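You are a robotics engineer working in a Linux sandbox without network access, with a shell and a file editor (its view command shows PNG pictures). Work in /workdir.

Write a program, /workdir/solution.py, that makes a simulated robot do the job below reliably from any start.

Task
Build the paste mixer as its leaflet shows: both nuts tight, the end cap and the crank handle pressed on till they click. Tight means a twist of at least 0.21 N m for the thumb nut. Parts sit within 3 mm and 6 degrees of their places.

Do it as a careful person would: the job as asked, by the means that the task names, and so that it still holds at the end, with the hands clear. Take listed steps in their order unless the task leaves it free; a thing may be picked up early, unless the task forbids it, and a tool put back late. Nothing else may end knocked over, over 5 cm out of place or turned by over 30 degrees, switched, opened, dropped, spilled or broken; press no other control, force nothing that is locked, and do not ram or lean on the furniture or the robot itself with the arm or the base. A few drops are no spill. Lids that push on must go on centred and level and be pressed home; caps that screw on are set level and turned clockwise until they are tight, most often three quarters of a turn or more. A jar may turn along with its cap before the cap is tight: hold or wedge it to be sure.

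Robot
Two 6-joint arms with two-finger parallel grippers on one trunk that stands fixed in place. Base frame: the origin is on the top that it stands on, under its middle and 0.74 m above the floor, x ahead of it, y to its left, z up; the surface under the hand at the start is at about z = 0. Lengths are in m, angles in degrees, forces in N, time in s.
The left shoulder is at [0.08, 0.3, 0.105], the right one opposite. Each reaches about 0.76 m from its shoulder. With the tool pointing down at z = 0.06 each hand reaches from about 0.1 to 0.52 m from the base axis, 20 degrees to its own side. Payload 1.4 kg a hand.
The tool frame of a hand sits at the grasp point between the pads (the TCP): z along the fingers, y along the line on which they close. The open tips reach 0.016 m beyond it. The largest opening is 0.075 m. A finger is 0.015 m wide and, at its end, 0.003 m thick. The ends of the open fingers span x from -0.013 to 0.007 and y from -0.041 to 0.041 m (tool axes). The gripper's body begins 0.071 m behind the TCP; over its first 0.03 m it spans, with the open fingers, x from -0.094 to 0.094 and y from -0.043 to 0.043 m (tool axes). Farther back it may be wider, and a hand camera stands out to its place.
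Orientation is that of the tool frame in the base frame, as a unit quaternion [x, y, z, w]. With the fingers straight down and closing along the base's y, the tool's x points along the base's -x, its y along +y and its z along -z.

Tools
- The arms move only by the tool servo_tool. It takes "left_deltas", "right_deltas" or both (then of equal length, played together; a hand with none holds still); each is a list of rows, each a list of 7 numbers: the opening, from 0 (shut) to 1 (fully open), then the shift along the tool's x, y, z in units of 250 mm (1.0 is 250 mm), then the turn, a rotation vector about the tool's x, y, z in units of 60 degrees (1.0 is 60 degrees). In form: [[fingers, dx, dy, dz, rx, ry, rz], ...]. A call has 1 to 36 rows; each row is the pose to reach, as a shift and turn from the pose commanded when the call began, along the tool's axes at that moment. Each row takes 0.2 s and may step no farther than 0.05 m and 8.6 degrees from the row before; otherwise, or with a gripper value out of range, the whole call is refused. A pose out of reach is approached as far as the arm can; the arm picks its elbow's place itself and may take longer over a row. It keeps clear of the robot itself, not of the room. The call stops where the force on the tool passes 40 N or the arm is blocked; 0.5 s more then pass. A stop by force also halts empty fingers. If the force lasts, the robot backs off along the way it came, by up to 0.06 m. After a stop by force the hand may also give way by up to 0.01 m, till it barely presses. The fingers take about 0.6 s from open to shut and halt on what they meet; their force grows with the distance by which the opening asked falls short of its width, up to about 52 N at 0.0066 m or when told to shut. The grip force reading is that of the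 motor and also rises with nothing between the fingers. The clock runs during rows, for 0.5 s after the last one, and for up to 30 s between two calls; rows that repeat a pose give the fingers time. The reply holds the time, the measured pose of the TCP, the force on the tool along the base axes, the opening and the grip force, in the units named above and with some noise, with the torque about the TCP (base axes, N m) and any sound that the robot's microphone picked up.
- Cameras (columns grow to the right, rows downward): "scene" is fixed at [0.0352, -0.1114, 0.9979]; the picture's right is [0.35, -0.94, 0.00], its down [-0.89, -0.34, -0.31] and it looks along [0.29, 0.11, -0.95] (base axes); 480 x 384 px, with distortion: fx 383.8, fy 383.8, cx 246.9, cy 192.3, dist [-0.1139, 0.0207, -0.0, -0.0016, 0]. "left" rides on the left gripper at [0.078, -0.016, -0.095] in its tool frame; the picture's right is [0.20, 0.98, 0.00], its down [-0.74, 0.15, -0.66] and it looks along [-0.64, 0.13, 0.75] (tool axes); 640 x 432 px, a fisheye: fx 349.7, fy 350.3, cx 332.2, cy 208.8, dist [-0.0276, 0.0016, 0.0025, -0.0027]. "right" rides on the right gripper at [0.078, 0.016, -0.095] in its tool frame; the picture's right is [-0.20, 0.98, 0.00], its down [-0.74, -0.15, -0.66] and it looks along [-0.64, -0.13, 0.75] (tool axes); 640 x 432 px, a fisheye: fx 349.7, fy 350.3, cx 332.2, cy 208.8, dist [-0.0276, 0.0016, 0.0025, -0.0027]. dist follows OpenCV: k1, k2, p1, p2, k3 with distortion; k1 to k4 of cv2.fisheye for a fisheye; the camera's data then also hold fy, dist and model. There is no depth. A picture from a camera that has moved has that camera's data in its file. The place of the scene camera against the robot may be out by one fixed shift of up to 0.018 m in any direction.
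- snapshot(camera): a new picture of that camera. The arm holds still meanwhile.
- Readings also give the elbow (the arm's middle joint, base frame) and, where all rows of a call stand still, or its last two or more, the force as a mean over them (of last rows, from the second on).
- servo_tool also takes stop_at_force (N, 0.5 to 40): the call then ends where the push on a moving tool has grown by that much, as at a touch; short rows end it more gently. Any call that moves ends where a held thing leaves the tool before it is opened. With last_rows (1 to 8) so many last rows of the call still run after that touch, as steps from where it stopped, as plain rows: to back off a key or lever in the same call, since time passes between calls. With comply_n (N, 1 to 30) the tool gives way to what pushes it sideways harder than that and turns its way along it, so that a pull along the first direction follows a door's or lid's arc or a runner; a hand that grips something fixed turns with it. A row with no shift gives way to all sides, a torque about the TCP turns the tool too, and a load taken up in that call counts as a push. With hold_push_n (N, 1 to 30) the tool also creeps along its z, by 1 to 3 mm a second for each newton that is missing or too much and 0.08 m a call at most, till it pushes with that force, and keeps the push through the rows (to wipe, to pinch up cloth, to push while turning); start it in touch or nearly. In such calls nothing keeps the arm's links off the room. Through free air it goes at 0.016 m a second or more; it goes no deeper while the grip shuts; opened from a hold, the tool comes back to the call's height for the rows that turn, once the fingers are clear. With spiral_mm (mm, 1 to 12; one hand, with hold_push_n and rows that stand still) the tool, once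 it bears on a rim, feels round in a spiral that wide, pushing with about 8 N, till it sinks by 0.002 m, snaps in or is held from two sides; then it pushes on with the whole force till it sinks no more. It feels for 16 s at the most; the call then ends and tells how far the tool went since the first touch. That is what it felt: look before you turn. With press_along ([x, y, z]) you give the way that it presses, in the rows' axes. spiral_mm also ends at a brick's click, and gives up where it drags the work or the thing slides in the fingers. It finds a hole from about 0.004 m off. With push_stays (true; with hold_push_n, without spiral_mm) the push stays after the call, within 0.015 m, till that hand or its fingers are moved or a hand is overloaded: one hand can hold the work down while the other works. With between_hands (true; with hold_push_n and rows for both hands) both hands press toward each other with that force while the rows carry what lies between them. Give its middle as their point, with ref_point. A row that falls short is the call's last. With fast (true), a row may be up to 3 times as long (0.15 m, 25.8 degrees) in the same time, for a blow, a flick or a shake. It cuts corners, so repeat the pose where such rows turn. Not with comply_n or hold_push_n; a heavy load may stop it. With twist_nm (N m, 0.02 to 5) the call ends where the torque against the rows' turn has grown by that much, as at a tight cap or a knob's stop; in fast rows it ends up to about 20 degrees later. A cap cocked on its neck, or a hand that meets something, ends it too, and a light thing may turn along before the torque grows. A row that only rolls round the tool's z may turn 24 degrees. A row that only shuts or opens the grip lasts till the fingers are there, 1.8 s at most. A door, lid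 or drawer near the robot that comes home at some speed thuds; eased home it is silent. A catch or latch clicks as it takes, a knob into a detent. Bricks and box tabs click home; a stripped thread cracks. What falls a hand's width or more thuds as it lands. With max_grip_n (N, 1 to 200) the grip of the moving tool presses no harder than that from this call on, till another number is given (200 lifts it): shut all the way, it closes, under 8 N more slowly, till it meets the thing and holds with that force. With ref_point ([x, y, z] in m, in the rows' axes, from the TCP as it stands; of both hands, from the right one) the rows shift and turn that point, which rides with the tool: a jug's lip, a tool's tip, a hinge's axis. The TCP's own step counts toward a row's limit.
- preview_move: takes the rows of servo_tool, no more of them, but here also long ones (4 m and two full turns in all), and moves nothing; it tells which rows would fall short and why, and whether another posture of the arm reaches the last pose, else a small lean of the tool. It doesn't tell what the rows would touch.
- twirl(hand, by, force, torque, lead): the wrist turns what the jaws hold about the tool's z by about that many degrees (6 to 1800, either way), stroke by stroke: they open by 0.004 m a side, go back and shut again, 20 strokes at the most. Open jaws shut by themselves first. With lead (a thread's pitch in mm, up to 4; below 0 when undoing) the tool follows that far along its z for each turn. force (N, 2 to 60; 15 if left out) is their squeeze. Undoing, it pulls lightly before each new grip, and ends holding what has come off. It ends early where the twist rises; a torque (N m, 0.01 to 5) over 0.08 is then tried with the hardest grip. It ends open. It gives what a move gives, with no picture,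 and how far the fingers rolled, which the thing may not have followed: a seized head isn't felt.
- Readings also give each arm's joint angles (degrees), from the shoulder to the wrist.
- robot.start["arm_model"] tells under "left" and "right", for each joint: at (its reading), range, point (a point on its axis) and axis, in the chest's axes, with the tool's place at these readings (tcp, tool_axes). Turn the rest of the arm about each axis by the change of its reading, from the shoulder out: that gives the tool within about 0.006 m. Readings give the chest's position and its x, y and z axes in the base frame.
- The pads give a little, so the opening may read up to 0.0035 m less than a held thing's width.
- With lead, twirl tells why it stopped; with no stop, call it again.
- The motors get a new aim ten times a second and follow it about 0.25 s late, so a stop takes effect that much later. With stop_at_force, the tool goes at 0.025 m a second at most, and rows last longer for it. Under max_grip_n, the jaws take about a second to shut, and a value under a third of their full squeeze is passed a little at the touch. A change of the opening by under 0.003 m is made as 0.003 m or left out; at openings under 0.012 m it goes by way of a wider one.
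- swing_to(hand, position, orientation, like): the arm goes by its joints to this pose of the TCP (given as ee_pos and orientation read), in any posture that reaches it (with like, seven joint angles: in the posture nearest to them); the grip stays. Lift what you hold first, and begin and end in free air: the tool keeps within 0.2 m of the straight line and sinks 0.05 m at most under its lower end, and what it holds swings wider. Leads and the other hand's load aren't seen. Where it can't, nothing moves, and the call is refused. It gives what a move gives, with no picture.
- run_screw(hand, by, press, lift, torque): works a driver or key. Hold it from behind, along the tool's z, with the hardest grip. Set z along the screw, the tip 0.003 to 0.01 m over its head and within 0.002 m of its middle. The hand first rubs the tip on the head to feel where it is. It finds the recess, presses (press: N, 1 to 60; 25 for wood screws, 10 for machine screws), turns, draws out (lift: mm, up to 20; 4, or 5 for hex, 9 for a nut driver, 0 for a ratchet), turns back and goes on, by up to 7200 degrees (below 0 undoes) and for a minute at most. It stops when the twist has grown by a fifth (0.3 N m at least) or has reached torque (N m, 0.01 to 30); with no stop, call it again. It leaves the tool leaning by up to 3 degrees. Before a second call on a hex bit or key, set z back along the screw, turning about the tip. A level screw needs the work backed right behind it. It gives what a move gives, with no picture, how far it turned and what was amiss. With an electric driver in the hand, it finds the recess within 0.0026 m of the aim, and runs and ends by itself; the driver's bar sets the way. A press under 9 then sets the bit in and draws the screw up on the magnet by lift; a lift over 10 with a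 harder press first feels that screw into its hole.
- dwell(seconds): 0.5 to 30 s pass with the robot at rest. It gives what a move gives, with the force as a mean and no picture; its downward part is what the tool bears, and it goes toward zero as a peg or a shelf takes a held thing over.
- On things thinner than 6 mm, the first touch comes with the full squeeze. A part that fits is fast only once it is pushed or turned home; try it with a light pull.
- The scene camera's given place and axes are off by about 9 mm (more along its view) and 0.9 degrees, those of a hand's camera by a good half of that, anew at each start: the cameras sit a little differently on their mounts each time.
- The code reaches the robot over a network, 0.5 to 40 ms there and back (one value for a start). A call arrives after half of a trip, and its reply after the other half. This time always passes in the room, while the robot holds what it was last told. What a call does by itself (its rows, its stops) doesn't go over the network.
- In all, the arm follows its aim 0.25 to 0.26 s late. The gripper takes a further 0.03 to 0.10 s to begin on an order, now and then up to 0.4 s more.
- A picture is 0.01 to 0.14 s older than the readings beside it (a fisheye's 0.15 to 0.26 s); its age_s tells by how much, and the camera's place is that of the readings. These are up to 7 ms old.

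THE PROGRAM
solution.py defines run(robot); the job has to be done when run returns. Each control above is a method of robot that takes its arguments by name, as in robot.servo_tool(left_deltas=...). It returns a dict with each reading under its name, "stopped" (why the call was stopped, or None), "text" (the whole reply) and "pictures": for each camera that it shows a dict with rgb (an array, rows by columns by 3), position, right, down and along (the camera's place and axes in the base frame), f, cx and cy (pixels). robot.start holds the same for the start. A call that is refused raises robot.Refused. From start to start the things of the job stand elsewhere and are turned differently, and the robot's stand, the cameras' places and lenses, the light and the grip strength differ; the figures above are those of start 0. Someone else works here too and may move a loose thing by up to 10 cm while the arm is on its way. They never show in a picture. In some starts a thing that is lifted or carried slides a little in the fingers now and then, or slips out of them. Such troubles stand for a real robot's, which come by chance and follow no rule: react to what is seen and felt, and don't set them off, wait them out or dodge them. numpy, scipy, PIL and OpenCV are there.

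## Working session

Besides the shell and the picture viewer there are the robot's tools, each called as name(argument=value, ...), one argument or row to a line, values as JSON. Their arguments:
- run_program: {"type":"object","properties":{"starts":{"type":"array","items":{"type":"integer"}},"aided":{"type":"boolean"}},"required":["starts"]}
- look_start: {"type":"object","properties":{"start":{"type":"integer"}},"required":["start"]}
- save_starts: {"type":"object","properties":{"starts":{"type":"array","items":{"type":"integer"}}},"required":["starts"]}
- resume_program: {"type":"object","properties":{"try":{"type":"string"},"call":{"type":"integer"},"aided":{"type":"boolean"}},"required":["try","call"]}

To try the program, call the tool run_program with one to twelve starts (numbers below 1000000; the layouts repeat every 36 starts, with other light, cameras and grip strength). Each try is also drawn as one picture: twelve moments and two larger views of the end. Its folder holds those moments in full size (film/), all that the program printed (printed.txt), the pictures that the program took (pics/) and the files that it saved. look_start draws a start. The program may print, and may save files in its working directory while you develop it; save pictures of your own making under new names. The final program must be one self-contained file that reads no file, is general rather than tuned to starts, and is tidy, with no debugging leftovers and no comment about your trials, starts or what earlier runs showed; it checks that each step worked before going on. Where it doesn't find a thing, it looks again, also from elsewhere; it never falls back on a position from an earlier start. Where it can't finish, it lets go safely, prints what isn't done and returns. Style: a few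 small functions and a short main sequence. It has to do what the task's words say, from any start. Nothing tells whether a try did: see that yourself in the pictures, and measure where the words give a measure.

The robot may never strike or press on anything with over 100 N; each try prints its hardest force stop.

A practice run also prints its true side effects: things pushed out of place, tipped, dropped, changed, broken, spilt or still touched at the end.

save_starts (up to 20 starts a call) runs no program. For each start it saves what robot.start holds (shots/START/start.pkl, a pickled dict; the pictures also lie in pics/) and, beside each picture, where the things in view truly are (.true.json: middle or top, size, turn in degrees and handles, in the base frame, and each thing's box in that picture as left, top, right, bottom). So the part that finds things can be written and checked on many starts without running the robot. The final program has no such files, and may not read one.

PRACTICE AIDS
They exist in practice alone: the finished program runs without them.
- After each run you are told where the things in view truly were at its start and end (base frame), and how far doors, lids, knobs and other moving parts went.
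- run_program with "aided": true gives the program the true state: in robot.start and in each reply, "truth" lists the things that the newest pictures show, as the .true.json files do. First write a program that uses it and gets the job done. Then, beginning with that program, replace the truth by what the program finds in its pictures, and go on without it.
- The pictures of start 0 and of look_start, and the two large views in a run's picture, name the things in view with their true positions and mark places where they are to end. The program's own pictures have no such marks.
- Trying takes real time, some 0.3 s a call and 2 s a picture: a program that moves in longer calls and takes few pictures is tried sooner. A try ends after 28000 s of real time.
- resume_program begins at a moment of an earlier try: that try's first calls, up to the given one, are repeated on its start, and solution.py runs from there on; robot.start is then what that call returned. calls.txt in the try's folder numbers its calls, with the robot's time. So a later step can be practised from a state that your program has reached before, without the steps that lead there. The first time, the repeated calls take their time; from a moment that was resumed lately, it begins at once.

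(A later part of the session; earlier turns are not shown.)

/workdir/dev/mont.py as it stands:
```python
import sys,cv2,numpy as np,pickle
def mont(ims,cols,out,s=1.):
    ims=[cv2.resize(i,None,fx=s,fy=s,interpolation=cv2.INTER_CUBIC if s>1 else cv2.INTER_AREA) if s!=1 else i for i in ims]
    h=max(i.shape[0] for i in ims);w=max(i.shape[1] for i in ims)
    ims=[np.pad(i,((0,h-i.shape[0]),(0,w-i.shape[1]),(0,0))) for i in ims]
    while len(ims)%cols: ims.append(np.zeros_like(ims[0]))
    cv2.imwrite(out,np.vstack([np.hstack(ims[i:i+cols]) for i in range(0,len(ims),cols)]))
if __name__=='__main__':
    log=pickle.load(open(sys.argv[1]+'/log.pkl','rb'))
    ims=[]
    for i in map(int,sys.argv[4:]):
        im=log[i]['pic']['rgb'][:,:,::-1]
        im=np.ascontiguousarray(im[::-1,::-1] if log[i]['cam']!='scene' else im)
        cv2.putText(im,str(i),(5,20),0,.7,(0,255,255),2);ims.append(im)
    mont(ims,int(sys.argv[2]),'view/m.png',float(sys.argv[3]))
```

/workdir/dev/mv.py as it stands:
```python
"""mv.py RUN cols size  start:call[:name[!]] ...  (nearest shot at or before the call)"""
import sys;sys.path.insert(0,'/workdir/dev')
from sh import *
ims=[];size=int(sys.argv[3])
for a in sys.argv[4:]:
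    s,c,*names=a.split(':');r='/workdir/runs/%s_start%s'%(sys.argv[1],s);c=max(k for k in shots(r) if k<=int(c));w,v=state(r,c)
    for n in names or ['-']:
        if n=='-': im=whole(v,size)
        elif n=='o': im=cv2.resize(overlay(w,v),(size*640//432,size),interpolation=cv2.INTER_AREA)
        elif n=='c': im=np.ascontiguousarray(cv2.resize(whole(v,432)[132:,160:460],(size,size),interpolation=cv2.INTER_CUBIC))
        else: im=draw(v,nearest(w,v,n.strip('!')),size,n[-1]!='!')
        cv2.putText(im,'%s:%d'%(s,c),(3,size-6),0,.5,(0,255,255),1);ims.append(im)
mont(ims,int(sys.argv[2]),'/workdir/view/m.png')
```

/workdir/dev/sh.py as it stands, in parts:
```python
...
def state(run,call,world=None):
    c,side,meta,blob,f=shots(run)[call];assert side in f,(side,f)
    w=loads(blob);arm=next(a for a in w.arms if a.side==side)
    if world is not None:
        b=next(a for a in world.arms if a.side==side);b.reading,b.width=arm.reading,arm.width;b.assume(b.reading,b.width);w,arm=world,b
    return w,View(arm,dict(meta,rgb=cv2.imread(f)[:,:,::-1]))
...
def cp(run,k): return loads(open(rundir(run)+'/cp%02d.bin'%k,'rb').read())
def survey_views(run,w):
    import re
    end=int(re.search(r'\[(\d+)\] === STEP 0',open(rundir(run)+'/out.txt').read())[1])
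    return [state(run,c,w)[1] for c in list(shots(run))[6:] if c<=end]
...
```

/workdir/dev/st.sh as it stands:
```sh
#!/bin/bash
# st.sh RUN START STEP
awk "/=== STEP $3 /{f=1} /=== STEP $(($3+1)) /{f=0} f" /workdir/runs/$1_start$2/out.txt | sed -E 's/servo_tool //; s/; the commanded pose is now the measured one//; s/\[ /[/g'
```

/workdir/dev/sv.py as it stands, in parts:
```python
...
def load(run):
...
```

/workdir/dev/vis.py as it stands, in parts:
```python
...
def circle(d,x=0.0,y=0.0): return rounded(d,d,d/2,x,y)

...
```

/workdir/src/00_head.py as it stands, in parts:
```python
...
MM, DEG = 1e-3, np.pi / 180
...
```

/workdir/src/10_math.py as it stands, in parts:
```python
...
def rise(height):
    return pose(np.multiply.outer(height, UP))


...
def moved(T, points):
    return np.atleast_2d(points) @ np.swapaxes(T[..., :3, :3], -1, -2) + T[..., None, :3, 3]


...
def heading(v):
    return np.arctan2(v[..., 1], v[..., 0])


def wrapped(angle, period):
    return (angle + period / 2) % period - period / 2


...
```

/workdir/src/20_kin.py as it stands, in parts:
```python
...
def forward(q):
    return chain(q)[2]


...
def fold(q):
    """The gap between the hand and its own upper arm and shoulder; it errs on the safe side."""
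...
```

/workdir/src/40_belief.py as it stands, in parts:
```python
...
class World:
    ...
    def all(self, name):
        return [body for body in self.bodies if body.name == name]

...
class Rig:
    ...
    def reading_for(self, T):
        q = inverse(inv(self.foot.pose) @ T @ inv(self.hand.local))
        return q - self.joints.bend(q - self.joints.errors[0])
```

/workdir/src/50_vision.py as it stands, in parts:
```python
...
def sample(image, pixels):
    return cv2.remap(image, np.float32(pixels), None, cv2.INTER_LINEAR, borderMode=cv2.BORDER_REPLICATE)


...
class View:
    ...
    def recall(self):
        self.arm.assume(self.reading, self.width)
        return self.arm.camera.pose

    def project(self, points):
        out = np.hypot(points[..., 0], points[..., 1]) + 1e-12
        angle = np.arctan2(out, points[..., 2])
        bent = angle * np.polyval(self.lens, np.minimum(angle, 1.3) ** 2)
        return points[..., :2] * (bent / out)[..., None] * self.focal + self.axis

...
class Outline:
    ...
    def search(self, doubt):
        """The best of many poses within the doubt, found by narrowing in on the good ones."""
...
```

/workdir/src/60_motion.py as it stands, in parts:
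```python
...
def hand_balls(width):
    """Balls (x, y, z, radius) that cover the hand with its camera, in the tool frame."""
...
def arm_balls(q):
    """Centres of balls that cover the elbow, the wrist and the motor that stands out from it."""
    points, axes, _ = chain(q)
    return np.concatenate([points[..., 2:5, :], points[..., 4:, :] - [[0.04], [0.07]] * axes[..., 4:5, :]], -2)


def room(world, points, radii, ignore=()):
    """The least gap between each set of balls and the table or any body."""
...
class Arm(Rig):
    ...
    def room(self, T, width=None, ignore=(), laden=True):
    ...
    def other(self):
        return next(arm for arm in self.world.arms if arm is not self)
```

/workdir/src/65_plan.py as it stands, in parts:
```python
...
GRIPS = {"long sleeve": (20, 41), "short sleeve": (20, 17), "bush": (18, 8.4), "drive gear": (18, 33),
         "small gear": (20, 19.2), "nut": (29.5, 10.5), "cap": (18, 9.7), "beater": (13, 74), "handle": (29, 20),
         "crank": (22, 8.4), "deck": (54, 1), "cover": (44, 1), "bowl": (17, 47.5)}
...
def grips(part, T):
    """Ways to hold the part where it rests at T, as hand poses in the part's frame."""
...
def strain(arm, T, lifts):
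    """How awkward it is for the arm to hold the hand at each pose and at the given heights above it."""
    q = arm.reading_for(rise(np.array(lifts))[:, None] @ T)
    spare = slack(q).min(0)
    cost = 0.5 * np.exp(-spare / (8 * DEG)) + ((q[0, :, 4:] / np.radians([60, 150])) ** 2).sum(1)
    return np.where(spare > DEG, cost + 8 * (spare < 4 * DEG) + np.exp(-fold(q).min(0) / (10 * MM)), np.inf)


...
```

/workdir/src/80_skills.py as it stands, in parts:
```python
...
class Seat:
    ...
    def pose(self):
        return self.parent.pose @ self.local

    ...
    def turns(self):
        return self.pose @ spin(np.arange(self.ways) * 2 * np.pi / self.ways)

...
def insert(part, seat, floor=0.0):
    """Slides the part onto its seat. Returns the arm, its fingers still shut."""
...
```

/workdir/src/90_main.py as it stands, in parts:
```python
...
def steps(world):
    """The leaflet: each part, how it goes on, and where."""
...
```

```bash
cd /workdir; dev/st.sh 029 49 15 | tail -8; dev/st.sh 029 49 16 | cut -c1-330 | head -12; cat dev/pl.py; python3 dev/pl.py 029 49:998-1006 | cut -c1-250
```

```text
[981] gripped crank width 21.4 off [0.1 0.8 -4.1] | err [2.2 1.7 0.2] tilt 0/0 dyaw -1
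[984] held 0.83 [1.1 0.2 -1.3 -0.1 -1.3 -0.3] w 21.4 mixer 0.80 | err [0.4 1.7 1.3] tilt 1/0 dyaw -1
[988] held 0.73 [0.2 0. -0.3 0.2 0. 0.1] w 21.4 mixer 0.89 | err [0.6 -0.1 -0.9] tilt 1/1 dyaw -1
[988] parent 0.44 [61.1 -0.1 14. 0. -0. 0. ] | err [0.6 0.1 0.9] tilt 0/0 dyaw 0
[993] held 0.77 [0.1 -0. -0.2 0.2 0.2 -0. ] w 21.4 mixer 0.85 | err [0.3 -0.3 -0.3] tilt 1/2 dyaw -1
[993] parent 0.75 [61. -0.1 14. 0.1 -0. 0.2] | err [0.5 0. 1. ] tilt 0/0 dyaw 0
[997] sunk [0.4 0.4 -0.8] twist 0 [2.1, 0.7, 0.0] | err [0.8 -0.5 -0.3] tilt 0/2 dyaw -1
[1002] FITTED crank 0.67 [1.7 -0.8 -0.5 -0.7 -0.2 0.7] | err [-0.8 0.7 2.1] tilt 0/5 dyaw -0
[1002] === STEP 16 cap t 1126 real 1646 cpu 74
[1002] plan cap left cost 143.6 stop 67 tilt 30
[1003] !! None [('left hand out of reach, approached as far as the arm can', "row 8 (row 8: the arm would meet the robot's body; short by 0.007 m and 1.0 degrees)")]
[1003] SETBACK out of reach
[1003] plan cap left cost 142.4 stop 76 tilt 30
[1004] !! None [('left hand out of reach, approached as far as the arm can', "row 1 (row 1: the arm would meet the robot's body; short by 0.005 m and 1.0 degrees)")]
[1004] SETBACK out of reach
[1004] plan cap left cost 144.1 stop 69 tilt 30
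[1005] !! None [('left hand out of reach, approached as far as the arm can', "row 1 (row 1: the arm would meet the robot's body; short by 0.006 m and 1.0 degrees)")]
[1005] SETBACK out of reach
[1005] plan cap left cost 145.8 stop 67 tilt 30
[1006] !! None [('left hand out of reach, approached as far as the arm can', "row 1 (row 1: the arm would meet the robot's body; short by 0.006 m and 1.0 degrees)")]
"""pl.py RUN start:a-b ..."""
import sys;sys.path.insert(0,'/workdir/dev')
from sh import *
np.set_printoptions(precision=1)
for a in sys.argv[2:]:
    s,r=a.split(':');lo,hi=map(int,r.split('-'));print(a)
    for c,side,aim,q,f,stop,text in pickle.load(open('/workdir/runs/%s_start%s/plays.pkl'%(sys.argv[1],s),'rb')):
        if lo<=c<=hi:print(' '.join(str(x) for x in (c,side[0],np.int32(np.round(q/DEG)),'lag',(aim-q)/DEG,'%.1fmm'%(norm((forward(aim)-forward(q))[:3,3])/MM),'z%.0f'%(forward(q)[2,3]/MM+105),'F',f[:3],'fold %.0f'%(fold(q)/MM),(stop or '')[:20])).replace('  ',' ').replace('  ',' '))
49:998-1006
998 l [ -13 7 93 78 11 -101] lag [-0.1 -0.1 -0. -0.2 0.1 0.1] 1.2mm z152 F [-1.9 0.3 -1.7] fold 160 
999 l [ -13 7 93 78 11 -101] lag [ 0.1 -0. -0.1 0. 0.1 -0.1] 0.8mm z152 F [-1.3 0.7 -1.3] fold 160 
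1000 l [ -13 8 85 86 11 -102] lag [-0.1 0.3 -0.5 0.3 0. 0.2] 1.1mm z186 F [ 0.3 -0.9 1.4] fold 165 
1003 l [ 42 -9 140 74 13 -28] lag [-0. -0. 0. 0. 0. -0.] 0.0mm z57 F [-0.5 -2.7 0.1] fold -52 out of reach
1004 l [ 42 -9 140 74 13 -28] lag [ 0. 0. 0. -0. -0. -0.] 0.0mm z57 F [ 0.4 -1.3 0.3] fold -52 out of reach
1005 l [ 42 -9 140 74 13 -28] lag [ 0. 0. 0. -0. -0. -0.] 0.0mm z57 F [ 0.3 -1.1 0.6] fold -52 out of reach
1006 l [ 42 -9 140 74 13 -28] lag [ 0. 0. 0. -0. -0. -0.] 0.0mm z57 F [ 0.8 -0.1 0.2] fold -52 out of reach
```

```bash
cd /workdir; dev/st.sh 029 53 5 | cut -c1-200 | head -8; grep locate runs/029_start53/out.txt | head -24| cut -c1-90; dev/st.sh 029 59 3 | cut -c1-200 | head -8;  grep -E "locate (deck|cover|stand)" runs/029_start59/out.txt | head -3; dev/st.sh 029 90 6 | cut -c1-200 | head -42
```

```text
[380] === STEP 5 beater t 420 real 553 cpu 40
[380] plan beater left cost inf 2 tilt None
[390] locate beater 0.74 (array([535.6, -18.8, 8. ]), True)
[390] SETBACK no grip reaches the beater
[390] plan beater left cost inf 2 tilt None
[399] locate beater 0.83 (array([535. , -21.2, 8.3]), True)
[399] SETBACK no grip reaches the beater
[399] plan beater left cost inf 2 tilt None
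[115] locate deck 0.98 (array([417. , 444.5, 12.9]), False)
[115] locate cover 0.96 (array([498.3, 438.4, 12.1]), False)
[115] locate stand 0.98 (array([ 471.2, -105.3, 0. ]), False)
[115] locate bowl 1.0 (array([229.9, 468.5, -0. ]), False)
[115] locate drive gear 0.91 (array([ 576.7, -172.8, -0. ]), False)
[115] locate long sleeve 0.97 (array([520.1, 113.3, 0. ]), False)
[115] locate long sleeve 0.98 (array([197.3, 53.6, 0. ]), False)
[115] locate crank 0.95 (array([ 420.5, -160.4, -0. ]), False)
[115] locate short sleeve 0.94 (array([236.6, 118.4, 0. ]), False)
[115] locate short sleeve 0.92 (array([265.3, 36. , 0. ]), False)
[115] locate beater 0.97 (array([536. , -19.1, 8.2]), True)
[115] locate beater 0.94 (array([ 151.4, -148.6, 8.1]), True)
[115] locate small gear 1.03 (array([492. , 236.4, -0. ]), False)
[115] locate small gear 0.98 (array([288.9, -60.8, 0. ]), False)
[115] locate nut 0.97 (array([174.9, 194.8, 0. ]), False)
[115] locate nut 1.0 (array([313.6, 323.2, 0. ]), False)
[115] locate handle 1.0 (array([493.7, 179.3, 11.1]), True)
[115] locate cap 1.0 (array([ 239.6, -125.9, 0. ]), False)
[115] locate bush 1.07 (array([ 191.4, -234.5, 0. ]), False)
[115] locate bush 1.07 (array([ 191.3, -234.5, 0. ]), False)
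[115] locate cap 1.0 (array([ 239.6, -125.8, 0. ]), False)
[390] locate beater 0.74 (array([535.6, -18.8, 8. ]), True)
[399] locate beater 0.83 (array([535. , -21.2, 8.3]), True)
[409] locate beater 0.92 (array([536.3, -19.2, 8.1]), True)
[292] === STEP 3 deck t 341 real 465 cpu 40
[292] plan deck left cost inf 2 tilt None
[301] locate deck 0.97 (array([331.6, 336.4, 1.2]), False)
[301] SETBACK no grip reaches the deck
[301] plan deck left cost inf 2 tilt None
[310] locate deck 0.98 (array([331.2, 336.4, 1.4]), False)
[310] SETBACK no grip reaches the deck
[310] plan deck left cost inf 2 tilt None
[115] locate deck 0.99 (array([332.4, 336.8, 0.4]), False)
[115] locate cover 0.96 (array([496.4, 316.8, 10.3]), False)
[115] locate stand 0.96 (array([ 471.7, -211.9, -0. ]), False)
[488] === STEP 6 beater t 520 real 656 cpu 47
[488] plan beater left cost 7.2 stop 11 tilt 58
[492] seen 0.94
[495] seen 0.65
[500] gripped beater width 7.0 off [0.9 0.4 1.2] | err [2.3 2. -2.2] tilt 83/86 dyaw -2
[503] held 0.55 [-1.6 0.2 -1.1 -0.4 -2.1 -1.7] w 7.0 mixer 0.59 | err [0.9 0.8 -0.4] tilt 85/86 dyaw -0
[514] plan beater left cost 2.6 2 tilt 38
[518] seen 0.92
[521] seen 0.95
[527] gripped beater width 9.7 off [-0.1 -0.4 0.4] | err [-1.3 -1.2 -1.1] tilt 83/82 dyaw -8
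[530] held 0.83 [-1.9 0. -0.3 -0.1 -1.3 -0.1] w 9.7 mixer 0.84 | err [-0. 0.4 1.8] tilt 84/81 dyaw -3
[530] SETBACK the beater cannot reach its place in this grip
[542] plan beater left cost 2.3 2 tilt 38
[546] seen 1.00
[549] seen 0.98
[554] gripped beater width 9.7 off [-0.6 0.1 -1.1] | err [1.1 1.7 0.3] tilt 83/81 dyaw 2
[557] held 0.91 [0.1 0.1 0.3 -0.4 0.1 -0.4] w 9.7 mixer 1.00 | err [-0.2 2.4 0.5] tilt 82/80 dyaw 5
[557] SETBACK the beater cannot reach its place in this grip
[568] plan beater left cost 2.6 2 tilt 38
[572] seen 1.00
[575] seen 0.95
[580] gripped beater width 9.5 off [-0. -0.3 -0.9] | err [1.9 0.5 0.4] tilt 83/83 dyaw 7
[583] held 0.94 [-1.4 -0.1 0.9 -0.1 -0.5 -0.2] w 9.5 mixer 1.00 | err [0.6 0.7 1.6] tilt 83/82 dyaw 7
[583] SETBACK the beater cannot reach its place in this grip
[595] plan beater left cost 2.2 2 tilt 38
[599] seen 1.00
[602] seen 1.00
[607] gripped beater width 9.7 off [-0.6 -0.1 -0.7] | err [0.4 0.2 -0.7] tilt 83/81 dyaw 3
[610] held 0.94 [-1. 0.1 -0. -0.3 -0.7 -0.3] w 9.7 mixer 1.00 | err [0.4 1.6 1.4] tilt 83/80 dyaw 3
[610] SETBACK the beater cannot reach its place in this grip
[621] plan beater left cost 2.3 2 tilt 38
[625] seen 0.98
[628] seen 0.88
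[638] gripped beater width 9.7 off [-0.6 0.3 0.1] | err [0.4 0.4 0.4] tilt 83/81 dyaw 4
[641] held 0.59 [-0.1 -0.1 0.3 0.3 0. 0.3] w 9.7 mixer 1.00 | err [1. 0.9 0.6] tilt 82/80 dyaw 3
[641] SETBACK the beater cannot reach its place in this grip
[653] plan beater left cost 2.4 2 tilt 38
[657] seen 0.98
[660] seen 1.00
[666] gripped beater width 9.7 off [0.1 0.2 -0.6] | err [1.3 0.2 0.2] tilt 83/81 dyaw -5
[669] held 0.94 [-0.1 0.1 0.2 -0.2 0. -0.2] w 9.7 mixer 1.00 | err [0.4 2.1 1.5] tilt 82/80 dyaw -5
[669] SETBACK the beater cannot reach its place in this grip
```

```bash
cd /workdir; cat src/20_kin.py; grep "locate cap" runs/029_start49/out.txt; cat dev/pt.py; ls runs/029_start49/film | head -20
```

```text
# ---------------------------------------------------------------- arm kinematics, from the arm's first joint

HIP, UPPER, FORE, NECK, CROOK = 0.02, 0.264, 0.25224, 0.074, 13.76 * DEG
HAND, PAD = np.array([[44, 0, 166.3], [2, 0, 11]]) * MM
STIFFNESS = np.array([100, 100, 100, 10, 10, 10])
LOW, HIGH = np.radians([[-135, -80, 25, -88, -88, -118], [135, 115, 172, 88, 88, 118]])
MOUNT = {"left": from_twist(np.array([0.0787, -0.0167, -0.0953, -0.5992, -0.488, 1.3038])),
         "right": from_twist(np.array([0.078, 0.0162, -0.0955, -0.5147, -0.6326, 1.69]))}


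def chain(q):
    """A point on each joint's axis, each axis, and the tool pose."""
    yaw = turn(2, q[..., 0])
    lean = np.cumsum(q[..., 1:4], -1) - [0, CROOK, 0]
    points = [0 * yaw[..., 0], HIP * yaw[..., 0]]
    for k, length in enumerate((UPPER, FORE, NECK)):
        link = yaw @ turn(1, lean[..., k])
        points.append(points[-1] + length * link[..., 2])
    tool = link @ turn(0, q[..., 4]) @ turn(2, q[..., 5])
    axes = [yaw[..., 2]] + 3 * [yaw[..., 1]] + [link[..., 0], tool[..., 2]]
    return np.stack(points + points[-1:], -2), np.stack(axes, -2), pose(points[-1] + tool @ HAND, tool)


def forward(q):
    return chain(q)[2]


def inverse(T):
    wrist = T[..., :3, 3] - T[..., :3, :3] @ HAND
    R = turn(2, -heading(wrist)) @ T[..., :3, :3]
    lean = np.arctan2(R[..., 0, 2], R[..., 2, 2]) % (2 * np.pi)
    out = norm(wrist[..., :2], axis=-1) - HIP - NECK * np.sin(lean)
    up = wrist[..., 2] - NECK * np.cos(lean)
    bend = np.arccos(np.clip((out**2 + up**2 - UPPER**2 - FORE**2) / (2 * UPPER * FORE), -1, 1))
    shoulder = np.arctan2(out, up) - np.arctan2(FORE * np.sin(bend), UPPER + FORE * np.cos(bend))
    return np.stack([heading(wrist), shoulder, bend + CROOK, lean - shoulder - bend - CROOK,
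                     -np.arcsin(np.clip(R[..., 1, 2], -1, 1)), np.arctan2(R[..., 1, 0], R[..., 1, 1])], -1)


def levers(q):
    """The lever with which the hand's weight bends each joint."""
    points, axes, tool = chain(q)
    weight = points[..., -1:, :] + 0.05 * tool[..., None, :3, 2]
    return np.cross(weight - points, axes)[..., 2]


def lead_for(q, force):
    """By how much the soft joints have to be led for the pads to exert a force."""
    points, axes, tool = chain(q)
    return np.cross(axes, moved(tool, PAD) - points) @ force / STIFFNESS


def fold(q):
    """The gap between the hand and its own upper arm and shoulder; it errs on the safe side."""
    points, _, tool = chain(q)
    balls = np.array([[86, 0, -103, 35], [-6, 0, -84, 50], [-78, 0, -84, 45], [0, 0, 0, 25]]) * MM
    hand, upper = moved(tool, balls[:, :3]) - points[..., 1:2, :], unit(points[..., 2:3, :] - points[..., 1:2, :])
    beside = hand - upper * np.clip(np.sum(hand * upper, -1, keepdims=True), 0, UPPER)
    return (np.minimum(norm(beside, axis=-1) - 48 * MM, norm(hand, axis=-1) - 100 * MM) - balls[:, 3]).min(-1)


def slack(q):
    return np.minimum(q - LOW, HIGH - q).min(-1)
[115] locate cap 0.97 (array([146.6, 297.4, 0. ]), False)
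[115] locate cap 0.83 (array([249.7, 26.5, -0. ]), False)
"""planning test: each part at the places where any part was seen in the other layouts"""
import sys;sys.path.insert(0,'/workdir/dev')
from sh import *
import sh
log=[];sh.note=lambda *a:log.append(a)
runs=['024_start%d'%s for s in range(12,24)]
spots=[]
for r in runs:
    w=cp(r,0);spots+=[b.centre*[1,1,0] for b in w.bodies if b.name in GRIPS and b.known and b.name not in('deck','cover','bowl')]
spots=np.array(spots);N=int(sys.argv[1]);names=[a.replace('_',' ') for a in sys.argv[3:]];rng=np.random.default_rng(1);out=[]
def plan(p,seat):
    try:plan_carry(p,seat.turns(),seat.depth)
    except Setback:return np.inf
    return float(log[-1][3].split()[1])
for r in runs[int(sys.argv[2])::2]:
    w=cp(r,0);line=[];w.all('obstacle')[0].solids=[lathe(GLOSS,[0,60,61,600],[120,120,76,76])]
    for k,(name,skill,seat) in enumerate(steps(w)):
        p=min([b for b in w.all(name) if not b.fitted],key=lambda b:norm(b.centre-seat.pose[:3,3]))
        if name=='cap':p.local=pose(p.centre*[1,1,0])
        if not N: line.append('%.0f'%plan(p,seat)+'s'*bool(log[-1][4]))
        elif name in names and k not in(1,6,9,11,14):
            free=cv2.distanceTransform(np.uint8(w.area&~taken(p)),cv2.DIST_L2,5)*CELL;n=0
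            while n<N:
                T=spin(rng.uniform(0,7))@RESTS[name][0];T=pose(spots[rng.integers(len(spots))]-moved(T,p.middle)[0]*[1,1,0])@T
                c=np.int32((moved(T,np.vstack([s.points for s in p.solids]))[:,:2]-[MAP_X[0],MAP_Y[0]])/CELL)
                if free[c[:,0],c[:,1]].min()<.012:continue
                n+=1;p.local=T;c=plan(p,seat);out.append((name,c))
                if c>18:print(r[9:],name,p.centre,'%.0f'%(heading(T[:3,2 if lies(T) else 0])/DEG),'cost %.0f'%c,'stand',(p.centre-w.all('stand')[0].centre)[:2],flush=True)
        p.parent,p.local,p.fitted=seat.parent,seat.local,True
    if line:print(r,*line,flush=True)
for n in names:
    c=np.array([x[1] for x in out if x[0]==n]);print(n,len(c),'inf',np.isinf(c).sum(),'>18',(c>18).sum())
00_0s.png
01_35s.png
02_79s.png
03_172s.png
04_238s.png
05_330s.png
06_452s.png
07_617s.png
08_800s.png
09_992s.png
10_1185s.png
11_1359s.png
```

View /workdir/runs/029_start49/film.png

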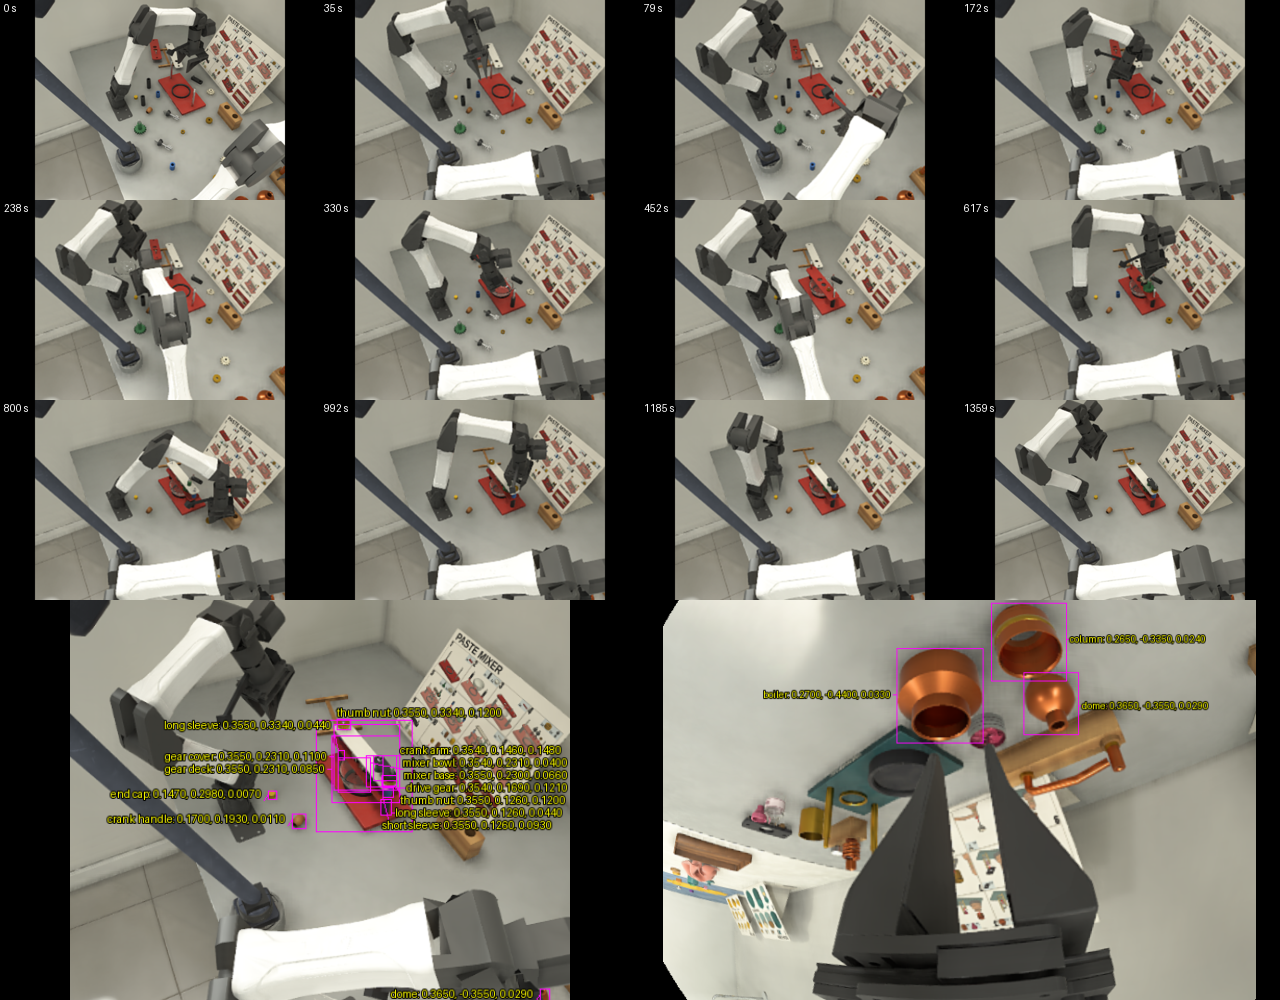

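```bash
cd /workdir; cat > dev/why.py <<'EOF'
"""why.py RUN START STEP [n]: pick landscape"""
import sys;sys.path.insert(0,'/workdir/dev')
from sh import *
import itertools
def setup(run,start,k):
    w=cp('%s_start%s'%(run,start),k)
    name,skill,seat=next(itertools.islice(steps(w),k,None))
    p=min([b for b in w.all(name) if not b.fitted],key=lambda b:norm(b.centre-seat.pose[:3,3]))
    return w,p,seat
def blocker(arm,H,width,p):
    w=arm.world;out=[]
    for b in [None]+w.bodies:
        if b is p or (b and b.name in('hand','finger')):continue
        out.append((round(float(arm.room(rise(np.array([3,18,38])*MM)@H,width,[x for x in w.bodies if x is not b],False).min()/MM),1),len(out),b.name if b else 'table'))
    return min(out)
if __name__=='__main__':
    w,p,seat=setup(sys.argv[1],sys.argv[2],int(sys.argv[3]));T=p.pose;held=grips(p,T);width=GRIPS[p.name][0]*MM+11*MM
    print(p.name,p.centre,len(held))
    for arm in w.arms:
        s=strain(arm,T@held,[0,40*MM]);print(arm.side,np.isfinite(s).sum())
        g=np.where(s<30)[0]
        if not len(g):g=np.argsort(s)[:3]
        gap=arm.room(rise(np.array([3,18,38])*MM)[:,None]@T@held[g],width,(arm.other.hand,*arm.other.fingers,p),False).min(0)
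        for i in g[np.argsort(-gap)][:int((sys.argv+[5])[4])]:
            H=T@held[i];q=arm.reading_for(H)
            print('  tilt %.0f az %.0f'%(np.arccos(-H[2,2])/DEG,heading(H[:3,2])/DEG),'strain %.1f'%s[i],np.int32(q/DEG),'fold %.0f'%(fold(q)/MM),blocker(arm,H,width,p))
EOF
python3 dev/why.py 029 49 16; python3 dev/why.py 029 53 5;  python3 dev/why.py 029 59 3; python3 dev/mv.py 029 3 300 53:383:- 53:386:- 59:295:-
```

```text
cap [0.15 0.3  0.01] 240
left 123
  tilt 30 az 105 strain 174.7 [-47   0 145  62 -14  26] fold -52 (-0.9, 23, 'obstacle')
  tilt 30 az 120 strain 175.5 [-37   3 141  63 -11  21] fold -52 (-3.8, 23, 'obstacle')
  tilt 20 az 120 strain 264.8 [-34  -8 145  61  -9  25] fold -56 (-10.5, 23, 'obstacle')
right 18
  tilt 50 az 120 strain 0.4 [ 74  51  62  23 -34 -33] fold 278 (-3.0, 23, 'obstacle')
  tilt 50 az 105 strain 0.2 [ 77  46  73  10 -21 -18] fold 293 (-12.6, 23, 'obstacle')
  tilt 50 az 90 strain 0.0 [80 44 78  5 -8 -6] fold 297 (-19.8, 23, 'obstacle')
  tilt 40 az 90 strain 0.0 [80 51 58 27 -7 -7] fold 248 (-21.9, 23, 'obstacle')
  tilt 40 az 105 strain 0.2 [ 78  54  52  33 -17 -21] fold 245 (-23.2, 23, 'obstacle')
beater [ 0.5  -0.    0.01] 117
left 24
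  tilt 52 az -34 strain 0.0 [-33  24 113  -7   0 -23] fold 223 (-18.2, 2, 'deck')
  tilt 52 az -7 strain 0.3 [-45  30 102   4 -30   0] fold 218 (-19.7, 2, 'deck')
  tilt 25 az -20 strain 0.0 [-36  42  68  47  -7 -13] fold 195 (-19.8, 20, 'bush')
  tilt 35 az -20 strain 0.0 [-37  34  86  28 -10 -12] fold 219 (-20.0, 2, 'deck')
  tilt 40 az -20 strain 0.0 [-38  30  94  19 -12 -12] fold 218 (-20.2, 2, 'deck')
right 46
  tilt 31 az 81 strain 0.2 [ 31  41  68  44 -21 -32] fold 228 (-0.4, 4, 'stand')
  tilt 0 az 129 strain 9.0 [  43   49   55   70    0 -116] fold 206 (-5.1, 1, 'base')
  tilt 20 az 69 strain 9.0 [  40   31   89   37   -8 -115] fold 266 (-8.9, 1, 'base')
  tilt 5 az -20 strain 8.9 [  45   46   61   65    5 -114] fold 220 (-9.5, 1, 'base')
  tilt 10 az -20 strain 0.9 [  46   44   66   60   10 -113] fold 231 (-14.5, 1, 'base')
deck [0.33 0.34 0.01] 252
left 228
  tilt 50 az 95 strain 1.3 [  -5   11  124   55  -52 -103] fold 98 (-1.7, 32, 'obstacle')
  tilt 30 az 95 strain 0.6 [  6   4 125  49 -33 -85] fold 96 (-1.7, 32, 'obstacle')
  tilt 40 az 95 strain 0.9 [  0   6 125  51 -43 -93] fold 96 (-1.7, 32, 'obstacle')
  tilt 50 az 95 strain 1.3 [  -5   11  124   55  -52 -103] fold 98 (-1.7, 32, 'obstacle')
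  tilt 30 az 95 strain 0.6 [  6   4 125  49 -33 -85] fold 96 (-1.7, 32, 'obstacle')
right 0
  tilt 30 az -85 strain inf [ 71  83  13 114   9 -18] fold 12 (-2.2, 32, 'obstacle')
  tilt 20 az 95 strain inf [ 63  77  13  74 -12 152] fold 185 (-2.7, 32, 'obstacle')
  tilt 30 az 95 strain inf [ 62  79  13  63 -17 153] fold 210 (-3.0, 32, 'obstacle')
```

View /workdir/view/m.png

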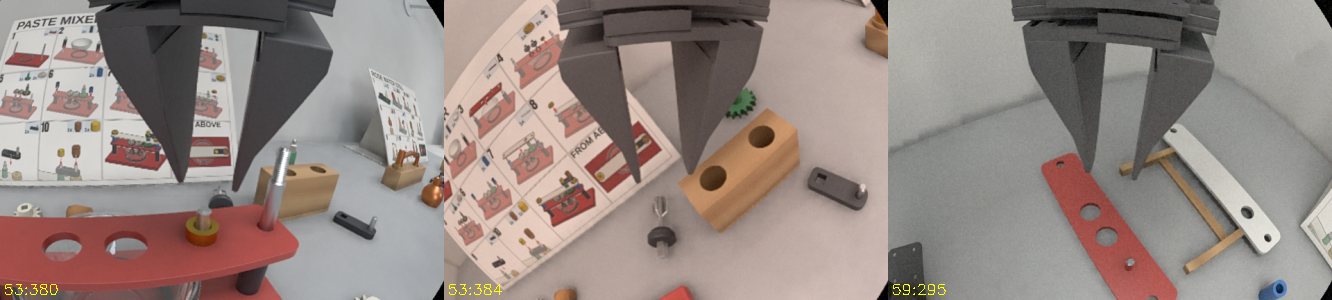

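```bash
cd /workdir; python3 - <<'EOF'
import sys;sys.path.insert(0,'dev')
from sh import *
ims=[]
for r,c in (('029_start49',(0.12,0.3)),('029_start53',(0.48,0.0)),('029_start59',(0.36,0.33))):
    w=cp(r,0);vs=survey_views(r,w)
    g=np.arange(-.15,.15,.0007);P=np.dstack(np.meshgrid(c[0]-g,c[1]-g,0.005,indexing='ij'))
    tot=0;ws=1e-9
    for v in vs:
        p=moved(inv(v.recall()),P);px=v.project(p);wt=(sample(v.clear,px)*norm(p,axis=-1)**-30)[...,None];tot=tot+wt*sample(v.rgb,px);ws=ws+wt
    im=np.ascontiguousarray(np.uint8(255*np.clip(tot/ws/200,0,1)**.7)[...,::-1])
    for b in w.bodies:
        if b.name=='obstacle':
            for s in b.solids:
                for p in moved(b.pose,s.points):
                    cv2.circle(im,(int((c[1]-p[1]+.15)/.0007),int((c[0]-p[0]+.15)/.0007)),1,(0,255,0),-1)
    ims.append(im)
mont(ims,3,'view/m2.png')
EOF
```

```text
(no output)
```

View /workdir/view/m2.png

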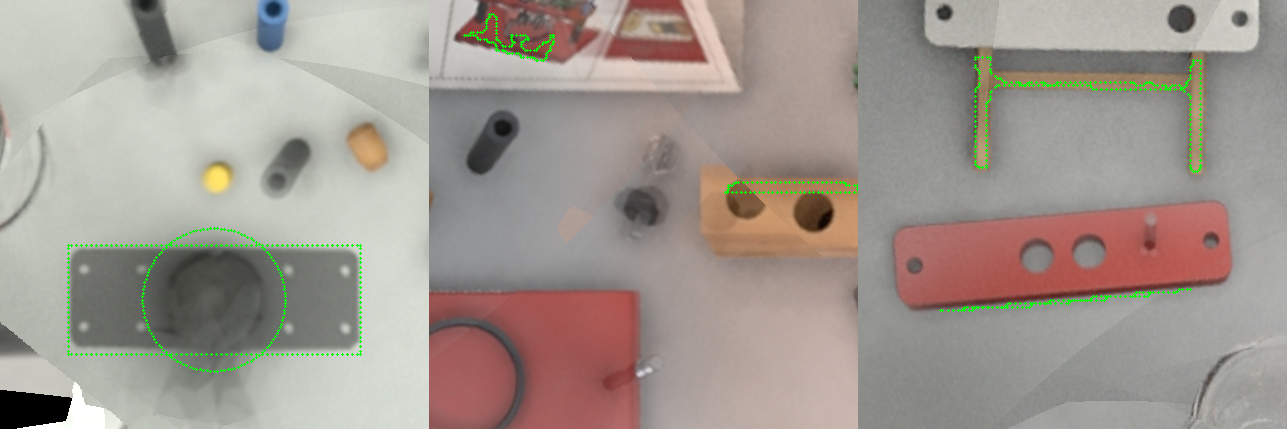

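```bash
cd /workdir; for b in bak/src_023 bak/src_024 bak/src_026; do grep -A5 "def hand_balls" $b/60_motion.py | tail -4; echo; done; cat dev/balls.py; dev/st.sh 029 55 15 | cut -c1-170 | head -24;  python3 dev/pl.py 029 55:978-983 55:171-182 55:196-202| cut -c1-150; dev/st.sh 029 55 1 | cut -c1-220 | head -12
```

```text
    balls = [[x, y, -84, 24] for x in (-6, -30, -54, -78) for y in (-33, 0, 33)]
    balls += [[-44, 0, -125, 44], [86, 12, -105, 23], [86, -12, -105, 23]]
    balls += [[x, 0, -115, 18] for x in (10, 35, 60)]
    for z in (14.5, 10, 5, -1, -8, -16, -25, -35, -46, -58):

    balls = [[x, y, -84 - x / 14, 24 - x / 42] for x in (-6, -32, -58, -84) for y in (-33, 0, 33)]
    balls += [[-44, 0, -125, 44], [86, 12, -105, 23], [86, -12, -105, 23]]
    balls += [[x, 0, -115, 18] for x in (10, 35, 60)]
    for z in (14.5, 10, 5, -1, -8, -16, -25, -35, -46, -58):

    balls = [[x, y, -84 - x / 14, 24 - x / 42] for x in (-6, -32, -58, -84) for y in (-33, 0, 33)]
    balls += [[-44, 0, -125, 44], [86, 12, -105, 23], [86, -12, -105, 23]]
    balls += [[x, 0, -115, 18] for x in (10, 35, 60)]
    for z in (14.5, 10, 5, -1, -8, -16, -25, -35, -46, -58):

import sys;sys.path.insert(0,'/workdir/dev')
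from sh import *
ims=[]
for c in list(shots('014'))[:4]:
    w,v=state('014',c);L=w.arms[0];C=inv(v.recall());im=np.ascontiguousarray(np.uint8(255*np.clip(v.rgb/200,0,1)**.6)[:,:,::-1])
    B=hand_balls(L.width);B=np.c_[moved(L.hand.pose,B[:,:3]),B[:,3]]
    if 'wrist_balls' in globals():X=wrist_balls(L.reading+L.joints.bend(L.reading));B=np.vstack([B,np.c_[moved(L.foot.pose,X[:,:3]),X[:,3]]])
    P=moved(C,B[:,:3])
    for p,r in zip(P,B[:,3]):
        if r>.012:cv2.circle(im,tuple(np.int32(v.project(p))),int(r/norm(p)*350),(0,255,0),1)
    J=np.int32(v.project(moved(C@L.foot.pose,chain(L.reading+L.joints.bend(L.reading))[0])));cv2.polylines(im,[J],False,(0,0,255),1)
    ims.append(im[::-1,::-1])
mont(ims,2,'view/m.png')
[964] === STEP 15 crank t 1108 real 1496 cpu 70
[964] plan crank left cost 6.0 stop 6 tilt 40
[969] seen 0.96
[972] seen 0.81
[978] gripped crank width 21.2 off [0. 0.4 -0.9] | err [0.7 -0.7 -0.6] tilt 0/0 dyaw -1
[981] held 0.89 [-0.3 0.3 -0.5 -0.5 -0.2 -0.2] w 21.2 mixer 0.73 | err [0.7 0.5 0.3] tilt 1/1 dyaw -0
[982] !! stopped in row 10 (left hand): the held thing left the tool
[982] SETBACK stopped in row 10 (left hand): the held thing left the tool
[983] drift [-0. 0.3 -0.2 0.1 -0.2 0.2]
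[984] after [1. -0.1 -0.2 0.2 -0.2 0.5]
[992] locate crank 0.0 (array([260. , 32.6, 94. ]), False)
[1003] locate crank 0.54 (array([594.1, -76.1, 0. ]), False)
[1096] locate crank 0.0 (array([594.1, -76.1, 0. ]), False)
[1096] SETBACK the crank is nowhere to be seen
[1107] locate crank 0.0 (array([594.1, -76.1, 0. ]), False)
[1116] locate crank 0.0 (array([594.1, -76.1, 0. ]), False)
[1209] locate crank 0.0 (array([594.1, -76.1, 0. ]), False)
[1209] SETBACK the crank is nowhere to be seen
[1215] locate crank 0.24 (array([506.3, -220.6, 0. ]), False)
[1225] locate crank 0.0 (array([506.3, -220.6, 0. ]), False)
[1318] locate crank 0.0 (array([506.3, -220.6, 0. ]), False)
[1318] SETBACK the crank is nowhere to be seen
[1327] locate crank 0.0 (array([506.3, -220.6, 0. ]), False)
[1336] locate crank 0.0 (array([506.3, -220.6, 0. ]), False)
55:978-983
978 l [-30 54 55 41 26 33] lag [-0. -0. 0.6 -0.5 0.2 -0.1] 2.5mm z12 F [-0.8 1.6 -0.7] fold 240 
979 l [-30 55 46 50 26 33] lag [-0.2 -0.7 0.5 -0.4 0.1 -0.1] 5.0mm z46 F [-10.4 4. -1.3] fold 215 
982 l [-60 -3 113 48 -23 -47] lag [ 0. -0. 0. -0. 0. 0.] 0.0mm z106 F [ 1.9 -1.4 0.6] fold 97 stopped in row 10 (l
983 l [-58 0 100 72 -6 -59] lag [ 0.1 0.2 -0.1 0.1 0.2 -0.2] 0.4mm z140 F [ 0.5 -3.3 2.1] fold 125 
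55:171-182
173 r [84 28 85 33 -2 0] lag [ 0. -0. 0. -0. 0. -0.] 0.0mm z78 F [0.2 0.5 1.3] fold 207 out of reach
174 r [84 28 85 33 -2 0] lag [ 0. 0. 0. 0. 0. -0.] 0.0mm z78 F [0.5 0. 0.9] fold 207 out of reach
175 r [84 28 85 33 -2 0] lag [ 0. 0. 0. 0. 0. -0.] 0.0mm z78 F [ 0.5 -0.5 0.5] fold 207 out of reach
176 r [84 28 85 33 -2 0] lag [ 0. 0. 0. 0. 0. -0.] 0.0mm z78 F [-0.3 -0.1 1.3] fold 207 out of reach
177 r [84 28 85 33 -2 0] lag [ 0. 0. 0. 0. 0. -0.] 0.0mm z78 F [0.8 0.1 1.1] fold 207 out of reach
178 r [84 28 85 33 -2 0] lag [ 0. 0. 0. 0. 0. -0.] 0.0mm z78 F [ 0. -0.7 0.3] fold 207 out of reach
179 r [84 28 85 33 -2 0] lag [ 0. 0. 0. 0. 0. -0.] 0.0mm z78 F [ 0.9 -0.2 0.4] fold 207 out of reach
180 r [84 28 85 33 -2 0] lag [ 0. 0. 0. 0. 0. -0.] 0.0mm z78 F [0.7 0.2 0. ] fold 207 out of reach
181 r [84 28 84 34 -2 0] lag [ 0. -0.3 -0.4 0.4 0.1 0.1] 3.8mm z79 F [-0.7 -1.9 -1.1] fold 207 
182 r [84 28 82 37 -2 0] lag [-0. -0.4 -1.1 1.1 -0.1 -0.1] 8.2mm z91 F [ 0.4 -4.9 -2.3] fold 207 
55:196-202
196 r [90 36 70 53 27 61] lag [ 0. 0. -0. 0. 0. 0.] 0.0mm z73 F [-0.2 1.9 0.7] fold 241 out of reach
197 r [90 36 70 53 27 61] lag [ 0. 0. -0. 0. 0. 0.] 0.0mm z73 F [0.8 1.1 1.2] fold 241 out of reach
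198 r [90 36 70 53 27 61] lag [ 0. 0. -0. 0. 0. 0.] 0.0mm z73 F [0.9 1.4 0. ] fold 241 out of reach
199 r [90 37 69 54 27 61] lag [-0. -0.3 -0.1 -0. -0.1 -0.1] 2.8mm z75 F [ 0.2 -1.8 -0.3] fold 238 
200 r [90 37 63 60 27 61] lag [ 0.1 0. -0. 0.1 0. 0.1] 0.7mm z105 F [ 0.9 -7.3 -2.8] fold 224 
201 r [ 94 37 60 67 24 -33] lag [ 0. 0. 0. -0. -0. 0.] 0.0mm z123 F [ 0.2 -2.3 -1.5] fold 137 out of reach
202 r [ 80 41 55 69 -27 -63] lag [-0.3 0.6 -0.9 0.8 -0.2 -0.6] 2.5mm z101 F [-0.6 -2.1 -2.2] fold 206 
[164] === STEP 1 long sleeve t 213 real 324 cpu 32
[164] plan long sleeve right cost 1.9 2 tilt 30
[169] seen 0.78
[172] seen 0.81
[173] !! None [('right hand out of reach, approached as far as the arm can', "row 1 (row 1: the arm would meet the robot's body; short by 0.006 m and 0.0 degrees)")]
[174] !! None [('right hand out of reach, approached as far as the arm can', "row 1 (row 1: the arm would meet the robot's body; short by 0.007 m and 0.0 degrees)")]
[175] !! None [('right hand out of reach, approached as far as the arm can', "row 1 (row 1: the arm would meet the robot's body; short by 0.007 m and 0.0 degrees)")]
[176] !! None [('right hand out of reach, approached as far as the arm can', "row 1 (row 1: the arm would meet the robot's body; short by 0.008 m and 0.0 degrees)")]
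[177] !! None [('right hand out of reach, approached as far as the arm can', "row 1 (row 1: the arm would meet the robot's body; short by 0.009 m and 1.0 degrees)")]
[178] !! None [('right hand out of reach, approached as far as the arm can', "row 1 (row 1: the arm would meet the robot's body; short by 0.01 m and 1.0 degrees)")]
[179] !! None [('right hand out of reach, approached as far as the arm can', "row 1 (row 1: the arm would meet the robot's body; short by 0.009 m and 1.0 degrees)")]
[180] !! None [('right hand out of reach, approached as far as the arm can', "row 1 (row 1: the arm would meet the robot's body; short by 0.007 m and 0.0 degrees)")]
```

```bash
cd /workdir; cat > dev/t7.py <<'EOF'
import sys,re;sys.path.insert(0,'/workdir/dev')
from sh import *
np.set_printoptions(precision=0)
ok={}
def gaps(side,q,width):
    sg=1 if side=='left' else -1;root=pose([.06,.3*sg,.105]);B=hand_balls(width)
    P=np.vstack([moved(root@forward(q),B[:,:3]),moved(root,arm_balls(q))]);r=np.r_[B[:,3],.06,[.042]*4]
    out={}
    for n,c,top in (('trunk',[0,0],1),('ofoot',[.06,-.3*sg],.16),('foot',[.06,.3*sg],.16)):
        g=np.hypot(norm(P[:,:2]-c,axis=1),np.maximum(P[:,2]-top,0))-r;i=g.argmin();out[n]=(round(g[i]/MM),i-len(r) if i>=len(B) else i,round(P[i,2]/MM))
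    return out
for d in sorted(glob.glob('runs/02[2-9]*')):
    try:P=pickle.load(open(d+'/plays.pkl','rb'))
    except Exception:continue
    last=None
    for p in P:
        if len(p)<7:break
        c,side,aim,q,f,stop,text=p;wd=float(re.search(side+r'_grip_width: ([\d.]+)',text)[1]);g=gaps(side,q,wd)
        m=re.search(r'would meet ([\w\' ]+)',text)
        if m:
            if last is None or norm(q-last)>.1:print(d[5:],c,side[0],m[1],np.int32(q/DEG),{k:v for k,v in g.items() if v[0]<130},'fold %.0f'%(fold(q)/MM))
            last=q
        elif last is None or norm(q-last)>.2:
            for k,v in g.items():ok.setdefault(k,{});ok[k][d[5:]]=min(ok[k].get(d[5:],(999,)),v)
            ok.setdefault('fold',{});ok['fold'][d[5:]]=min(ok['fold'].get(d[5:],999),round(fold(q)/MM))
for k in ok:print(k,sorted(ok[k].values())[:10])
EOF
python3 dev/t7.py; cat > /tmp/t.py <<'EOF'
import sys;sys.path.insert(0,'/workdir/dev')
from why import *
w,v=state('029_start90',530);arm=v.arm;p=arm.load
seat=next(itertools.islice(steps(w),6,None))[2];seat.ways=48
H=seat.turns()@inv(p.local)
s=strain(arm,H,[-.01,seat.depth+.01])
print(wrapped(heading(p.local[1])+np.pi/4,np.pi/2)/DEG)
for k in np.flatnonzero(np.isfinite(s)):print(k*7.5,'%.1f'%s[k],np.int32(arm.reading_for(H[k])/DEG),blocker(arm,H[k],.02,p))
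EOF
python3 /tmp/t.py
```

```text
024_start12 306 r the robot's body [81 24 94 69 -5 19] {'trunk': (42, 2, 134)} fold 92
024_start12 338 r the robot's body [ 71   0 124  45 -41 -75] {'trunk': (32, 11, 172)} fold 106
024_start12 401 r the robot's body [81 24 94 69 -5 19] {'trunk': (40, 2, 132)} fold 93
024_start19 197 r the robot's body [85 27 84 33  6 14] {'trunk': (64, 13, 117), 'ofoot': (63, 11, 193)} fold 212
024_start23 1013 r the robot's body [ 90 -25 138  52 -12 -26] {'trunk': (41, -1, 247), 'foot': (56, 13, 132)} fold -59
026_start4 347 r the other arm [83 50 40 59 22 -5] {'trunk': (53, -5, 271), 'ofoot': (47, 11, 196)} fold 150
026_start5 951 l the other arm [-92  41  59  78  -2  83] {'trunk': (58, -5, 303), 'ofoot': (75, -1, 240)} fold 192
026_start5 958 l the robot's body [-83  49  52  79  -2 -80] {'trunk': (58, -5, 278), 'ofoot': (59, -1, 210)} fold 189
026_start5 960 l the other arm [-90  47  52  80 -17 -86] {'trunk': (45, -5, 284), 'ofoot': (50, -1, 226)} fold 191
029_start49 1003 l the robot's body [ 42  -8 140  74  13 -28] {'foot': (60, 13, 191)} fold -52
029_start55 173 r the robot's body [84 27 84 33 -1  0] {'trunk': (78, 13, 116), 'ofoot': (64, 11, 190)} fold 207
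029_start55 191 r the robot's body [90 36 70 53 27 61] {'trunk': (77, -5, 317), 'ofoot': (67, 8, 174)} fold 240
029_start55 201 r the other arm [ 93  37  60  66  23 -33] {'trunk': (69, -5, 315), 'ofoot': (65, 9, 208)} fold 137
trunk [(29, 14, 136), (32, 11, 172), (33, 14, 138), (37, 14, 146), (38, 13, 108), (39, 10, 136), (40, 0, 130), (41, -1, 247), (43, 13, 70), (43, 13, 151)]
ofoot [(47, 9, 151), (48, -1, 180), (52, 14, 175), (54, 8, 158), (54, 11, 177), (57, 9, 169), (58, 11, 145), (59, 11, 218), (61, 6, 147), (63, -1, 217)]
foot [(56, 13, 132), (75, 13, 232), (76, 13, 259), (77, 13, 260), (77, 14, 231), (78, 13, 260), (78, 13, 260), (78, 13, 261), (78, 13, 261), (78, 13, 261)]
fold [-59, -25, -24, -23, -16, -15, -13, -11, -10, -9]
-44.93574050478594
0.0 0.8 [ 32  10 112  67  36 -70] (-25.6, 1, 'base')
7.5 0.8 [ 33   5 118  61  37 -78] (-12.6, 1, 'base')
15.0 0.8 [ 33   0 124  56  38 -87] (-3.4, 13, 'beater')
22.5 0.9 [ 33  -5 129  50  38 -96] (0.8, 13, 'beater')
30.0 1.0 [  32  -11  134   44   37 -106] (4.8, 13, 'beater')
120.0 1.1 [-25 -17 139  40 -35 111] (9.0, 2, 'deck')
127.5 0.9 [-27 -10 134  45 -37 101] (3.6, 1, 'base')
135.0 0.8 [-27  -4 128  51 -37  91] (-2.9, 1, 'base')
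142.5 0.8 [-27   1 122  56 -37  81] (-5.9, 1, 'base')
150.0 0.7 [-27   6 117  62 -36  73] (-10.9, 1, 'base')
157.5 0.8 [-26  11 111  67 -35  65] (-7.9, 1, 'base')
352.5 8.9 [ 30  15 106  72  34 -63] (-13.7, 1, 'base')
```

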